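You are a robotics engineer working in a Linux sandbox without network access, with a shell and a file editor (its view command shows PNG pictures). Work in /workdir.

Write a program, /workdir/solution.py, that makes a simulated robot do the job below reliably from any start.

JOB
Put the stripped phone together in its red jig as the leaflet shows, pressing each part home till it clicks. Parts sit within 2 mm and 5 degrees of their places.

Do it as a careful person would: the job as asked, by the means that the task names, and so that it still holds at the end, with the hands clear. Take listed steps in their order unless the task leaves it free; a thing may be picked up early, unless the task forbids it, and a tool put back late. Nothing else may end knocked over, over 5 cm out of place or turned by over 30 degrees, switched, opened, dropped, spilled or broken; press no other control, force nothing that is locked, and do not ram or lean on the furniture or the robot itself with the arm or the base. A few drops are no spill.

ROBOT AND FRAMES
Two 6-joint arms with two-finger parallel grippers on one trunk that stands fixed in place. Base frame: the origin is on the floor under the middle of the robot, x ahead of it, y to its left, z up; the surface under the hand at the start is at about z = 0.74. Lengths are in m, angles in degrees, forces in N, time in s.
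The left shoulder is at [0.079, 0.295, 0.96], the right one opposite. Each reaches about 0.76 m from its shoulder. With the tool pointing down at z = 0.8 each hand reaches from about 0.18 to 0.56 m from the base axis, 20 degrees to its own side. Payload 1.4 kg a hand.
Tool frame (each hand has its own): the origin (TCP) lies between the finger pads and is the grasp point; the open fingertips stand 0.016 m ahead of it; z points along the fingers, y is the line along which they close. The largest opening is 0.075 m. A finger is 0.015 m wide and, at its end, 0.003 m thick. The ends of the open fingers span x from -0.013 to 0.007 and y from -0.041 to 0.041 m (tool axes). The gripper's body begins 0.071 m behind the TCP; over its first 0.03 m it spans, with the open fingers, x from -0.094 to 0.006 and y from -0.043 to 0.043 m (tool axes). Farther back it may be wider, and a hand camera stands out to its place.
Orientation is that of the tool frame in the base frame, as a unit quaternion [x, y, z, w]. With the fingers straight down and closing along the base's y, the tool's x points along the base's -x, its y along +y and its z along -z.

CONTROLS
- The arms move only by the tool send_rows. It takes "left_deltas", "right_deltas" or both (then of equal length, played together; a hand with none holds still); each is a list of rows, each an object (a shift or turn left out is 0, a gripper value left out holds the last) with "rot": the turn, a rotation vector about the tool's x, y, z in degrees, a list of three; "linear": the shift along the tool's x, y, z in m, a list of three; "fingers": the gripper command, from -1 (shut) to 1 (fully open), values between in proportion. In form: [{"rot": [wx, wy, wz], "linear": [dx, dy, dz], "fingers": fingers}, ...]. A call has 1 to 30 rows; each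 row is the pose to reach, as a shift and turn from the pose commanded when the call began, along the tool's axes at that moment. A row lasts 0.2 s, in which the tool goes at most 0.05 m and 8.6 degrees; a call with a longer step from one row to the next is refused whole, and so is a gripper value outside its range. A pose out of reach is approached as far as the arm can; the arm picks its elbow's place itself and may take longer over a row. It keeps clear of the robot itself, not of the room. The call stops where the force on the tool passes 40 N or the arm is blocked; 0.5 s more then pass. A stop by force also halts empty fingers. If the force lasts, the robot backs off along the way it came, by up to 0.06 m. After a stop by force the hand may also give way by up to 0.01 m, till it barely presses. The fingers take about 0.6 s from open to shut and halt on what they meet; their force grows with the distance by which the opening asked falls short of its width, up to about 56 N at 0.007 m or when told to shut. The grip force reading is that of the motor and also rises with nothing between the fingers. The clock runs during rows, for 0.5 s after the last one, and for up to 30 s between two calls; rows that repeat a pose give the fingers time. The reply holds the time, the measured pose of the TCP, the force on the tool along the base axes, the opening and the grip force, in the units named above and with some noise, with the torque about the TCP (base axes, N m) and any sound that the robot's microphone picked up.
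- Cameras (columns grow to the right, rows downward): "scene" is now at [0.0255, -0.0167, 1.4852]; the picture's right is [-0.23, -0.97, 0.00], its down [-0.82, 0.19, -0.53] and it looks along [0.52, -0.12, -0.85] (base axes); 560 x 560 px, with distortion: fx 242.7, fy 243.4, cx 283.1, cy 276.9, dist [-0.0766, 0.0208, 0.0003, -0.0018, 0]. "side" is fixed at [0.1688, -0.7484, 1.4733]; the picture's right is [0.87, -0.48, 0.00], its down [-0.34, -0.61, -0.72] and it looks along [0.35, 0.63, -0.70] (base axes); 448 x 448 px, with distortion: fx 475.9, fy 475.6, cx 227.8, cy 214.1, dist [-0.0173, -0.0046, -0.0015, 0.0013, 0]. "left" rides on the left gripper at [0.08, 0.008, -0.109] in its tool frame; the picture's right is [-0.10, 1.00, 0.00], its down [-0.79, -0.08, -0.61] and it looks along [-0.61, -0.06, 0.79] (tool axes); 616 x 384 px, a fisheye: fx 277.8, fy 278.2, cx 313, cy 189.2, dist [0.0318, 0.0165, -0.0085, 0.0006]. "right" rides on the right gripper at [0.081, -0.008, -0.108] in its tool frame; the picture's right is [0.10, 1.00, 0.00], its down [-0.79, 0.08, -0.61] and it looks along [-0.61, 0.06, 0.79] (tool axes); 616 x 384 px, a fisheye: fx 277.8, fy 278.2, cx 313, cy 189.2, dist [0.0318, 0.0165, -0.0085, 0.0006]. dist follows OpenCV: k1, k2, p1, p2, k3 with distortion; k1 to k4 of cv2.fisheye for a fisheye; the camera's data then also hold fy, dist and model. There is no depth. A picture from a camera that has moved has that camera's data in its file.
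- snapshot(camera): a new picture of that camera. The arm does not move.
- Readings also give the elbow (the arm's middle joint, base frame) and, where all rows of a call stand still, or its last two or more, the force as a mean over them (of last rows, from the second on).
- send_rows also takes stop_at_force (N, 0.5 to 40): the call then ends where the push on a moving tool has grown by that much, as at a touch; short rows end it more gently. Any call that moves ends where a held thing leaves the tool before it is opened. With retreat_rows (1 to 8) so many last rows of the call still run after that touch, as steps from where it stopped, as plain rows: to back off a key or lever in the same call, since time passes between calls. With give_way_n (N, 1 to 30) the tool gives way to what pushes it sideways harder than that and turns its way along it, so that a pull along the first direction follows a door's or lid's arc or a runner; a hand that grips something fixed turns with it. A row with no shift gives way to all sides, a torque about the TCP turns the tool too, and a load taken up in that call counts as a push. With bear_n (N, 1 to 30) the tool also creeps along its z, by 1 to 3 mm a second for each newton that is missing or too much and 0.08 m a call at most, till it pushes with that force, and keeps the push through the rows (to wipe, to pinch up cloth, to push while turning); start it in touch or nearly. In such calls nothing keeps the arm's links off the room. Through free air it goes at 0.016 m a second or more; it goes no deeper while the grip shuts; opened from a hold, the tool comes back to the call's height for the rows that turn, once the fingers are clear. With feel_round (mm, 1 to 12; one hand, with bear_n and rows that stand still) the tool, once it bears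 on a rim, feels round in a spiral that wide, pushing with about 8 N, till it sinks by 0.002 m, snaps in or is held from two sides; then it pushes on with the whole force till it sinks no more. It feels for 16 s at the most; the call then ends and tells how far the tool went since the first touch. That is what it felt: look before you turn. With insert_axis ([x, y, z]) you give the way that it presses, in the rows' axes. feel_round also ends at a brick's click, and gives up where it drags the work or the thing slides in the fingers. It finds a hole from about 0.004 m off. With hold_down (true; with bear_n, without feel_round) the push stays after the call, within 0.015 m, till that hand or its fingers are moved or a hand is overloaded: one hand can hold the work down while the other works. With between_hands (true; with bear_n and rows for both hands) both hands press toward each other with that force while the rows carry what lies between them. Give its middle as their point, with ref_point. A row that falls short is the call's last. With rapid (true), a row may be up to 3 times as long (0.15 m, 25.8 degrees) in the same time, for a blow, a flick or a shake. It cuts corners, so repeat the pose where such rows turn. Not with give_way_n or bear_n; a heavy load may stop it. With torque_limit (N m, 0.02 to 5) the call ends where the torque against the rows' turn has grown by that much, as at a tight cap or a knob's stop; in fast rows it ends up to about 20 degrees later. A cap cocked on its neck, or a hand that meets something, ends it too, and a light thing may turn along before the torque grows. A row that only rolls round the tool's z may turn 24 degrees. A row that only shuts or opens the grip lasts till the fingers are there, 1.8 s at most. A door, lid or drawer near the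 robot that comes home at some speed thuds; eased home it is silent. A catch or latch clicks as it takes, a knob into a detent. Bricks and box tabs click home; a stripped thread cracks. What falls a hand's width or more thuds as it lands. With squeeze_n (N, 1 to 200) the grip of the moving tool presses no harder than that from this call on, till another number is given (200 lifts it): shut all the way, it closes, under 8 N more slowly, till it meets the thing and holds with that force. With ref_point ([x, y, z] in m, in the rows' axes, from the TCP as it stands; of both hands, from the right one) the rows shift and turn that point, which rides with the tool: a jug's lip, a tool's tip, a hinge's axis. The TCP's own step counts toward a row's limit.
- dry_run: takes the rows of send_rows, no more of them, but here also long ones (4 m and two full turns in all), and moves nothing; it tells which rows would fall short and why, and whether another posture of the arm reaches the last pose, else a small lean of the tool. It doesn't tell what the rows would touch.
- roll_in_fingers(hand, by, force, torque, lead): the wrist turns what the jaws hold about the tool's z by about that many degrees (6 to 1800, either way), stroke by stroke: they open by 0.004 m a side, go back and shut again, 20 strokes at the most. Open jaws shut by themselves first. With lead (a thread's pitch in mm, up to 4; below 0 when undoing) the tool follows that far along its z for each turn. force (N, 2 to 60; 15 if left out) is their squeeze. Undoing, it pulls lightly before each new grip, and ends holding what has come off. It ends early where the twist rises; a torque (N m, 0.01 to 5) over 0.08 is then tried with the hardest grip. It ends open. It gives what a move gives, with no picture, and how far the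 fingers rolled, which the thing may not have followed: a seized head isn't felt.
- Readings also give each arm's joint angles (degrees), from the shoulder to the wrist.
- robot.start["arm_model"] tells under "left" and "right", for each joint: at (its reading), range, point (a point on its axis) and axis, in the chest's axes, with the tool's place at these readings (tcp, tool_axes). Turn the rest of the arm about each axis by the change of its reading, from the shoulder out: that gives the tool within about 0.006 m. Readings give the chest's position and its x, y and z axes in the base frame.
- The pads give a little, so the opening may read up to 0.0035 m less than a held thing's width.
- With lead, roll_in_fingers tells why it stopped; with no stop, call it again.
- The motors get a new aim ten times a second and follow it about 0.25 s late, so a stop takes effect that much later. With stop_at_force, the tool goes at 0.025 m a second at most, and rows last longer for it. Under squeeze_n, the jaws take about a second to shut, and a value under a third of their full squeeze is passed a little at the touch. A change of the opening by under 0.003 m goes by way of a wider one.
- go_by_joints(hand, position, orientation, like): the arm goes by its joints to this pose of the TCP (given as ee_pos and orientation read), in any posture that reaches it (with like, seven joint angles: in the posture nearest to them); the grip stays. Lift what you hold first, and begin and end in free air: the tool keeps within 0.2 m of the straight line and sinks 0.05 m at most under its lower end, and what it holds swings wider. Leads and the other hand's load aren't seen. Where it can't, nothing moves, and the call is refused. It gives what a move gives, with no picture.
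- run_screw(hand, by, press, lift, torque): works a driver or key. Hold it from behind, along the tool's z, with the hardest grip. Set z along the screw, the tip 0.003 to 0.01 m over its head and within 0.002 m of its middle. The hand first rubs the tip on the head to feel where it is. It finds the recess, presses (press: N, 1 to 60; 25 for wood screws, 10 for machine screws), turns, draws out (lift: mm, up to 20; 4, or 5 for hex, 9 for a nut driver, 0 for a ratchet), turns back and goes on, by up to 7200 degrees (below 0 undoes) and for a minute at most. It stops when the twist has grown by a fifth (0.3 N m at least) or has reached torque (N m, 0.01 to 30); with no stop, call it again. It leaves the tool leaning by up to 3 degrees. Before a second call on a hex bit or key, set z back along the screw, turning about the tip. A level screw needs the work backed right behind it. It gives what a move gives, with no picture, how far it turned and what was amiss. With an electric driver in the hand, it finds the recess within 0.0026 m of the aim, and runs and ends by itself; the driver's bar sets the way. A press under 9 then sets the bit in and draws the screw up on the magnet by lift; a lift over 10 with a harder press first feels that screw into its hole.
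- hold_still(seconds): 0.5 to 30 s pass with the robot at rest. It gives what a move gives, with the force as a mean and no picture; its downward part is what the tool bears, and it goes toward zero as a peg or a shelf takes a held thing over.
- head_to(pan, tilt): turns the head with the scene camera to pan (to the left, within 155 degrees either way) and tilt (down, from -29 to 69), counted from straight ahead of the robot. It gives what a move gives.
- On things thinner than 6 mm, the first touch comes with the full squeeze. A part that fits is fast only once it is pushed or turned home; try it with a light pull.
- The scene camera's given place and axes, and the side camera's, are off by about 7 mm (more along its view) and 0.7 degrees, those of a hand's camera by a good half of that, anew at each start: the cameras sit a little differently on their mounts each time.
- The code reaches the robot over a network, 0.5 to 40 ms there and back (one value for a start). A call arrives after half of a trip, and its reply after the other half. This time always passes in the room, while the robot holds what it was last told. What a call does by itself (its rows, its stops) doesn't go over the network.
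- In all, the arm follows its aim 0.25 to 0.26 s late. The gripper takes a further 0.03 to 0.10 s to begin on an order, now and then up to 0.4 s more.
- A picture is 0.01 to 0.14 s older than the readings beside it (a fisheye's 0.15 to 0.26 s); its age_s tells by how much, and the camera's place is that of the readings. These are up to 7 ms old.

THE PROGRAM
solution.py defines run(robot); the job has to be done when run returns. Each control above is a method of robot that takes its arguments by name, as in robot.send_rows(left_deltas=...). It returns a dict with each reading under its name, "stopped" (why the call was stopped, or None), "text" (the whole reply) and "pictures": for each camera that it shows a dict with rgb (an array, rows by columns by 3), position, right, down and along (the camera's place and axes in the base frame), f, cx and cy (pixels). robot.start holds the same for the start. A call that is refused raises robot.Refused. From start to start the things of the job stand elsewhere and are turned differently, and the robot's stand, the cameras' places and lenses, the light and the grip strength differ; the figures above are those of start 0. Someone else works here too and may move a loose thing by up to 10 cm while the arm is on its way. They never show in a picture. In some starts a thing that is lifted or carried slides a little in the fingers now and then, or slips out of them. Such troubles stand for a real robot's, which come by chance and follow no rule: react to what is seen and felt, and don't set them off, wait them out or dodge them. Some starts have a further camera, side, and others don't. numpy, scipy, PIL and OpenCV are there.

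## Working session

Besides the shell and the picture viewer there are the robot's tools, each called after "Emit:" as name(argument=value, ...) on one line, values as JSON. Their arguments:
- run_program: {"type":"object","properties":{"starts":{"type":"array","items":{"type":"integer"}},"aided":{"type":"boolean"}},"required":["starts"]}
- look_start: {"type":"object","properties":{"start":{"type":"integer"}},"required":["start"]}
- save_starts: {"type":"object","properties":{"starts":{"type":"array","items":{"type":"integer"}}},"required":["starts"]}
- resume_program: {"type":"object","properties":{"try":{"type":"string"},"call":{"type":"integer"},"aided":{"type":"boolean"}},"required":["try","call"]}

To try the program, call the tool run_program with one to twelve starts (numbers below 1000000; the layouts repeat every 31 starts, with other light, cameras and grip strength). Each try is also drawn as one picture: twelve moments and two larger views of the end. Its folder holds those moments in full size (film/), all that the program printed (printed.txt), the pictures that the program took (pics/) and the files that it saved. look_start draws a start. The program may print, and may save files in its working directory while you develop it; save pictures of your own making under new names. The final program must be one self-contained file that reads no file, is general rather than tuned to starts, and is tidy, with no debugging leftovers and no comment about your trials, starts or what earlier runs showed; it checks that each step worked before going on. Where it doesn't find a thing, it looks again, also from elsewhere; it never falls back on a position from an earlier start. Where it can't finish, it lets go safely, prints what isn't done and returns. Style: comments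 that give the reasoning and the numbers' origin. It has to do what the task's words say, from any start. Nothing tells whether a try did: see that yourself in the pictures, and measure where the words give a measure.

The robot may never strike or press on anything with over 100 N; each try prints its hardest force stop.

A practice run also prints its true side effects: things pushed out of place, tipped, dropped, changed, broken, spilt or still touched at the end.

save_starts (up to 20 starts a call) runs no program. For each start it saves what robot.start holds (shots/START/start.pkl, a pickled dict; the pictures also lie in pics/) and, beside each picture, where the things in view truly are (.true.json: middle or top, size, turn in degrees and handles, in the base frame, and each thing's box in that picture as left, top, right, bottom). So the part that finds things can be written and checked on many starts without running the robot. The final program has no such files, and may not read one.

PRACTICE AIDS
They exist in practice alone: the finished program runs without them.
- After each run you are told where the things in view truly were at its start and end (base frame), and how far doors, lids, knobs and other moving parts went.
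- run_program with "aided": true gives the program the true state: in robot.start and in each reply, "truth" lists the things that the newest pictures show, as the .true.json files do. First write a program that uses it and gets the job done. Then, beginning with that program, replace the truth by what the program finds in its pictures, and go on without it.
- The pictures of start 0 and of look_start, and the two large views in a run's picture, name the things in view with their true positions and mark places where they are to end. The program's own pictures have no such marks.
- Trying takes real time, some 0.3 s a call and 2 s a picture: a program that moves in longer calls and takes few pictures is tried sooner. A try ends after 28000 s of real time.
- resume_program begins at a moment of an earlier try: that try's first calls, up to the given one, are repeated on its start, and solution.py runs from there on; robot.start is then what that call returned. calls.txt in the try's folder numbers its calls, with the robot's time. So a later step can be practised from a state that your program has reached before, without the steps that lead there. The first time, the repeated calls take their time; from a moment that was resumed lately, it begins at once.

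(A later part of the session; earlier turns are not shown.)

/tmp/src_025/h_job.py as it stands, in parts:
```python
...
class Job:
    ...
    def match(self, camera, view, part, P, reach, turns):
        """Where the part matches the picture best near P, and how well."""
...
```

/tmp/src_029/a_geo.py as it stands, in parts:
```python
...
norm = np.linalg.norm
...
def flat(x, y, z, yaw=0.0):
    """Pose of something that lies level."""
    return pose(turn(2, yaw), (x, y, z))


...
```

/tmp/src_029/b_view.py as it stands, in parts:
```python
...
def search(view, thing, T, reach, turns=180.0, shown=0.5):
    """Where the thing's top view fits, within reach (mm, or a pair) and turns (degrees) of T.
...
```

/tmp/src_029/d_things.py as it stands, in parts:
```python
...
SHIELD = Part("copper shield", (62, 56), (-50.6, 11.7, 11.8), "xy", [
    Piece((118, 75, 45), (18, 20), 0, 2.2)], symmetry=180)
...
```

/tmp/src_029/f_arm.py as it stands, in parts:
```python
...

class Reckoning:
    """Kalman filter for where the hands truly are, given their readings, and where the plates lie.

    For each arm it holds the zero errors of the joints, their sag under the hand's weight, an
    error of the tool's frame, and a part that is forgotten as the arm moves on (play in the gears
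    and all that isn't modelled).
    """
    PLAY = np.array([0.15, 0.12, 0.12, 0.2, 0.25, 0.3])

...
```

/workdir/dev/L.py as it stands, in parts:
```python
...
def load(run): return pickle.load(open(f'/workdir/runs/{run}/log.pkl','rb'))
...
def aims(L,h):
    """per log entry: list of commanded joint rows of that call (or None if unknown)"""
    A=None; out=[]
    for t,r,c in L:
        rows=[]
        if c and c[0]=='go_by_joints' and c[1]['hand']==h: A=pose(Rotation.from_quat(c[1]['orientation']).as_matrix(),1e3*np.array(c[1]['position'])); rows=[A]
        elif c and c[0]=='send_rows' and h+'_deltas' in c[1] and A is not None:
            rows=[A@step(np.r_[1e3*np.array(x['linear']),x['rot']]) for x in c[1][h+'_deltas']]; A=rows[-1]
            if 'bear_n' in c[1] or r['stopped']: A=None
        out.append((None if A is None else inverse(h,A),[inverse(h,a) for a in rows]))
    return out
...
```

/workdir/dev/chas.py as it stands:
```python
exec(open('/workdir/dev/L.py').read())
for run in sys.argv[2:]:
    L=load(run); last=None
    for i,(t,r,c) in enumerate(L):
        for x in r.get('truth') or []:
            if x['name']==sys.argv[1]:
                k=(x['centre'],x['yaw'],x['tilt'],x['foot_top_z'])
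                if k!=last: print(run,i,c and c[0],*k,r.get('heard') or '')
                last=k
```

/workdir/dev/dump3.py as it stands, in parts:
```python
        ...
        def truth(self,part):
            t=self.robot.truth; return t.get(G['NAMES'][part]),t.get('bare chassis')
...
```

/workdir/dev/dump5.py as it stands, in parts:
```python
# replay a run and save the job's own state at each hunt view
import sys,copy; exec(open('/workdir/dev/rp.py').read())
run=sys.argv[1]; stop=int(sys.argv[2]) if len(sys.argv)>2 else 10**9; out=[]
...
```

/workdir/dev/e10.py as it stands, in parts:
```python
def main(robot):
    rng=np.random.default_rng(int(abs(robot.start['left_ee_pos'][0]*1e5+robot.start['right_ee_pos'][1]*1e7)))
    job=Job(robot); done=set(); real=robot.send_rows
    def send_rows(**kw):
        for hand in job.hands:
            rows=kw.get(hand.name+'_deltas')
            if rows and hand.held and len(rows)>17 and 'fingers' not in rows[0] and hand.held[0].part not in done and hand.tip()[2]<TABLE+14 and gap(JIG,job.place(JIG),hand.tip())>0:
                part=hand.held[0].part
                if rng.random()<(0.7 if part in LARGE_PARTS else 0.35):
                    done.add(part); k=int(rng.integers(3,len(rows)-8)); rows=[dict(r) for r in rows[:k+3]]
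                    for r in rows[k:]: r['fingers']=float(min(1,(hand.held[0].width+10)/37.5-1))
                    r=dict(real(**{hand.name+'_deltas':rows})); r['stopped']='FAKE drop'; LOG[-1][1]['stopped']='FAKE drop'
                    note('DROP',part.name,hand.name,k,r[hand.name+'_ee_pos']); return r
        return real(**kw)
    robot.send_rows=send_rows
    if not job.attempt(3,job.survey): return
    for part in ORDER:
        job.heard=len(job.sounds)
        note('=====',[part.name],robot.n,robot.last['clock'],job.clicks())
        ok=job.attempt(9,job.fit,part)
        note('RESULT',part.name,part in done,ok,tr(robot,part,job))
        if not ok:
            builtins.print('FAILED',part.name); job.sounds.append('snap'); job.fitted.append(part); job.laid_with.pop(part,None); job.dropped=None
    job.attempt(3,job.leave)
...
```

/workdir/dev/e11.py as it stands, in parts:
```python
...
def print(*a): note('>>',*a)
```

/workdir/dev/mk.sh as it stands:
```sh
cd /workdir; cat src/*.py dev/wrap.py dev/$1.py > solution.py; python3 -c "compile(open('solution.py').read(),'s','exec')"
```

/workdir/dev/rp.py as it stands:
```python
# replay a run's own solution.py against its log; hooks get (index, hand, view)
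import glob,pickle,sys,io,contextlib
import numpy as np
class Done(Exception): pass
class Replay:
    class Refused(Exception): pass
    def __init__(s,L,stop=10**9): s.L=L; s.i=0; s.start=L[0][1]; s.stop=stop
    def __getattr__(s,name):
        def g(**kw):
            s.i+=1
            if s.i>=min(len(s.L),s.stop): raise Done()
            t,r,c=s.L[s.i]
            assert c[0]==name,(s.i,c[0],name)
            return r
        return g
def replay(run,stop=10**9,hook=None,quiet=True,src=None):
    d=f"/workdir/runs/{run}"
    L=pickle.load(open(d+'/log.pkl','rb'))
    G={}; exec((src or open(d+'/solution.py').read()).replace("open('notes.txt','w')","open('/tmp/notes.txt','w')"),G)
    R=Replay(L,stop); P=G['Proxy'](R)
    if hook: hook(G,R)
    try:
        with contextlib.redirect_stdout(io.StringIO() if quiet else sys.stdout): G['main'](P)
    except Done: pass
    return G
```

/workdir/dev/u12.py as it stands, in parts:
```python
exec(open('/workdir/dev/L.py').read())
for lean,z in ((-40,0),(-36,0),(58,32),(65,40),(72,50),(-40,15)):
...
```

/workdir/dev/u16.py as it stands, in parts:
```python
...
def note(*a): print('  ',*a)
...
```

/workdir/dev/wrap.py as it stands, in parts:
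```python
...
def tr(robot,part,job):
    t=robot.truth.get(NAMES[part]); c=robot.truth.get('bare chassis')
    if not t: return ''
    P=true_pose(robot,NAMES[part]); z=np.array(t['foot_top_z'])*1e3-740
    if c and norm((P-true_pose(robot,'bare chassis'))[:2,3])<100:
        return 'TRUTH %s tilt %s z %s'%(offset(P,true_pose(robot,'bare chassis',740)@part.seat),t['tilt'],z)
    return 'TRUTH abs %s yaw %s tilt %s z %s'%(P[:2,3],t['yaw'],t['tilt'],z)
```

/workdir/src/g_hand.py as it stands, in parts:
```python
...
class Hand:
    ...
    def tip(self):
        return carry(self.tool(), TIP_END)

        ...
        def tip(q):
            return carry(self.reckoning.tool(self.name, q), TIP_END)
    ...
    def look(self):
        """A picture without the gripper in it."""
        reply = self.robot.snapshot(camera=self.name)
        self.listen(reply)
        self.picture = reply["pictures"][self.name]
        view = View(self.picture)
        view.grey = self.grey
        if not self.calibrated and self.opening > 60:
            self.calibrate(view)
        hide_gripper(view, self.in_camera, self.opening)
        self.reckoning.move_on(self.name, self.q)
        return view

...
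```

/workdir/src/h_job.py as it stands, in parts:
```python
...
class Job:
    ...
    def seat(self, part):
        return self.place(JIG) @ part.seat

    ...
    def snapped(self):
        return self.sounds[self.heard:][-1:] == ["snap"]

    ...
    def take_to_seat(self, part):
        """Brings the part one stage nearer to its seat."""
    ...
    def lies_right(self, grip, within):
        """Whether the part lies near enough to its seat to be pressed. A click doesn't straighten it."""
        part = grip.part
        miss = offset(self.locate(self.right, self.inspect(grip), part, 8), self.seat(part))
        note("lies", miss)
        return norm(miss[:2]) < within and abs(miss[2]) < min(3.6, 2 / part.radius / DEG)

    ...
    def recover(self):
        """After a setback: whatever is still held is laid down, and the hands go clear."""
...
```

```bash
cd /workdir; export OMP_NUM_THREADS=1 OPENBLAS_NUM_THREADS=1; cat > /tmp/sn.py <<'E'
exec(open('/workdir/dev/L.py').read())
import collections
cnt=collections.Counter()
for run in sorted(glob.glob('/workdir/runs/02[5-8]*/log.pkl')+glob.glob('/workdir/runs/030*/log.pkl')):
    run=run.split('/')[-2]; L=load(run)
    for i,(t,r,c) in enumerate(L):
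        if c and c[0]=='send_rows' and 'right_deltas' in c[1]:
            rows=c[1]['right_deltas']
            if rows[0].get('fingers')==-1 and len(rows)>=9 and L[i-1][2][0]=='snapshot':
                a={x['name']:x for x in L[i-1][1]['truth']}; b={x['name']:x for x in r['truth']}
                moved=[(n,a[n]['centre'],b[n]['centre'],a[n]['yaw'],b[n]['yaw']) for n in a if n in b and (abs(a[n]['yaw']-b[n]['yaw'])>1 or norm(np.subtract(a[n]['centre'],b[n]['centre']))>0.0015)]
                cnt[len(rows)>9,bool(r.get('heard')),bool(moved)]+=1
                if r.get('heard') or moved: print(run,i,len(rows),r.get('heard'),moved)
print(cnt)
E
python3 /tmp/sn.py
```

```text
026_start38 313 9 snap []
030_start79 212 12 snap [('copper shield', [0.59, -0.089, 0.755], [0.59, -0.089, 0.754], -90.0, -82.0)]
Counter({(False, False, False): 213, (True, False, False): 76, (False, True, False): 1, (True, True, True): 1})
```

```bash
cd /workdir; export OMP_NUM_THREADS=1 OPENBLAS_NUM_THREADS=1; mkdir -p dev/states; cat > dev/state.py <<'E'
# python3 dev/state.py RUN N : the job's state after call N, for resume harnesses
import sys,pickle
exec(open('/workdir/dev/rp.py').read())
run,N=sys.argv[1],int(sys.argv[2]); jobs=[]
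def hook(G,R):
    init=G['Job'].__init__
    def f(s,r): init(s,r); jobs.append(s)
    G['Job'].__init__=f
G=replay(run,N+1,hook); job=jobs[0]
class P(pickle.Pickler):
    def persistent_id(s,o):
        if isinstance(o,G['Proxy']): return ('robot',)
        if isinstance(o,type) and G.get(o.__name__) is o and o.__module__=='builtins' and o.__name__ in('Job','Hand','Reckoning','Places','Grip','View'): return ('g',o.__name__)
        if isinstance(o,G['Thing']):
            for k,v in G.items():
                if v is o: return ('g',k)
            for k,v in G.items():
                if isinstance(v,G['Part']):
                    if v.post is o: return ('post',k)
                    if v.on_back is o: return ('back',k)
                    for i,u in enumerate(v.upsets):
                        if u is o: return ('upset',k,i)
            raise Exception(o.name)
P(open(f'/workdir/dev/states/{run}_{N}.pkl','wb')).dump(job); print('saved',[p.name for p in job.fitted])
E
cat > dev/load.py <<'E'
def load_state(robot,name):
    G=globals()
    class U(pickle.Unpickler):
        def persistent_load(s,p):
            if p[0]=='robot': return robot
            if p[0]=='g': return G[p[1]]
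            if p[0]=='post': return G[p[1]].post
            if p[0]=='back': return G[p[1]].on_back
            return G[p[1]].upsets[p[2]]
    return U(open(f'/workdir/dev/states/{name}.pkl','rb')).load()
def chas(robot):
    t=robot.truth.get('bare chassis'); return t and (t['centre'],t['yaw'],t['tilt'],t['foot_top_z'])
E
time python3 dev/state.py 030_start79 211; cat src/f_arm.py | sed -n 1,200p | grep -n "class \|def "
```

```text
saved ['macro camera', 'main camera', 'main board']
11:class Setback(Exception):
15:class Lost(Setback):
19:def forward(hand, q):
28:def inverse(hand, T):
45:def steerable(hand, T, pivot):
56:def leeway(q):
67:def lever_arms(hand, q):
75:class Reckoning:
84:    def __init__(self):
87:    def forget(self):
94:    def put(self, name, T, spread):
104:    def loosen(self, name):
108:    def place(self, name, x=None):
112:    def kept(self, hand, q):
115:    def tool(self, hand, q, x=None):
120:    def joints(self, hand, T):
128:    def move_on(self, hand, q):
136:    def expect(self, hand, name):
138:        def seen(x):
143:    def learn(self, hand, name, seen, covariance):
real	0m45.237s
user	0m44.745s
sys	0m0.540s
```

```bash
cd /workdir; cat dev/load.py > dev/e13.py; cat >> dev/e13.py <<'E'
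def main(robot):
    job=load_state(robot,'030_start79_211'); seat=SHIELD.seat.copy()
    send=Hand.send; last=[chas(robot)]
    def s(self,*a,**k):
        send(self,*a,**k); c=chas(robot)
        if c!=last[0]: note('CHASSIS',robot.n,c,self.opening,self.tip(),tr(robot,SHIELD,job))
        last[0]=c
    Hand.send=s
    lay=Job.lay_in; off=[None]
    def l(self):
        SHIELD.seat=seat@flat(*off[0],0)
        try: lay(self)
        finally: SHIELD.seat=seat
    Job.lay_in=l
    for o in [(0,3.5),(0,3.5),(0,-3.5),(0,3),(3,0),(-3,0),(0,4),(2.5,2.5),(0,-3),(0,3.5)]:
        off[0]=o; note('=====',o)
        try:
            job.recover(); job.take_to_seat(SHIELD); job.lies_right(job.laid_with[SHIELD],1)
        except Setback as e: note('>>',e)
        if job.snapped(): break
E
sh dev/mk.sh e13
```

```text
(no output)
```

Emit:
resume_program(try="030_start79", call=211, aided=true)

```text
start 79: the program ran to its end; ended at 701 s after 78 calls; force stops 0; side effects: none; picture: runs/031_start79/film.png
truly, at the start (base frame, m): main camera middle [0.459, 0.048, 0.755], turned -69.0 degrees; green main board middle [0.488, 0.125, 0.755], turned -69.0 degrees; copper shield middle [0.591, 0.032, 0.754], turned -69.0 degrees; vibration motor middle [0.437, 0.106, 0.755], turned -69.0 degrees; blue charging board middle [0.532, 0.009, 0.754], turned -69.0 degrees; black loudspeaker middle [0.547, 0.148, 0.755], turned -69.0 degrees; white phone battery middle [0.492, -0.294, 0.755], turned -112.0 degrees; orange flex strip middle [0.452, -0.392, 0.754], turned -112.0 degrees; black board cover middle [0.568, 0.089, 0.756], turned -69.0 degrees; silver inner frame middle [0.554, -0.375, 0.756], turned -112.0 degrees; grey back panel middle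 [0.642, -0.412, 0.754], turned -112.0 degrees; twin lens bezel middle [0.51, 0.067, 0.754], turned -69.0 degrees; small parts rest middle [0.517, 0.07, 0.746], turned -69.0 degrees; bare chassis middle [0.578, -0.14, 0.75], turned -90.0 degrees; large parts rest middle [0.557, -0.377, 0.746], turned -112.0 degrees
truly, at the end (base frame, m): main camera middle [0.56, -0.084, 0.753], turned -90.0 degrees; macro camera middle [0.56, -0.1, 0.753], turned -88.0 degrees; green main board middle [0.586, -0.095, 0.752], turned -90.0 degrees; copper shield middle [0.59, -0.089, 0.754], turned -90.0 degrees; blue charging board middle [0.456, 0.04, 0.754], turned -79.0 degrees; black loudspeaker middle [0.495, 0.174, 0.755], turned -79.0 degrees; white phone battery middle [0.492, -0.294, 0.755], turned -112.0 degrees; orange flex strip middle [0.452, -0.392, 0.754], turned -112.0 degrees; black board cover middle [0.505, 0.113, 0.756], turned -79.0 degrees; silver inner frame middle [0.554, -0.375, 0.756], turned -112.0 degrees; grey back panel middle [0.642, -0.412, 0.754], turned -112.0 degrees; twin lens bezel middle [0.444, 0.101, 0.754], turned -79.0 degrees; bare chassis middle [0.578, -0.14, 0.75], turned -90.0 degrees; small parts rest middle [0.452, 0.102, 0.746], turned -79.0 degrees; orange plug middle [0.479, 0.523, 0.745], turned -90.0 degrees; large parts rest middle [0.557, -0.377, 0.746], turned -112.0 degrees
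```

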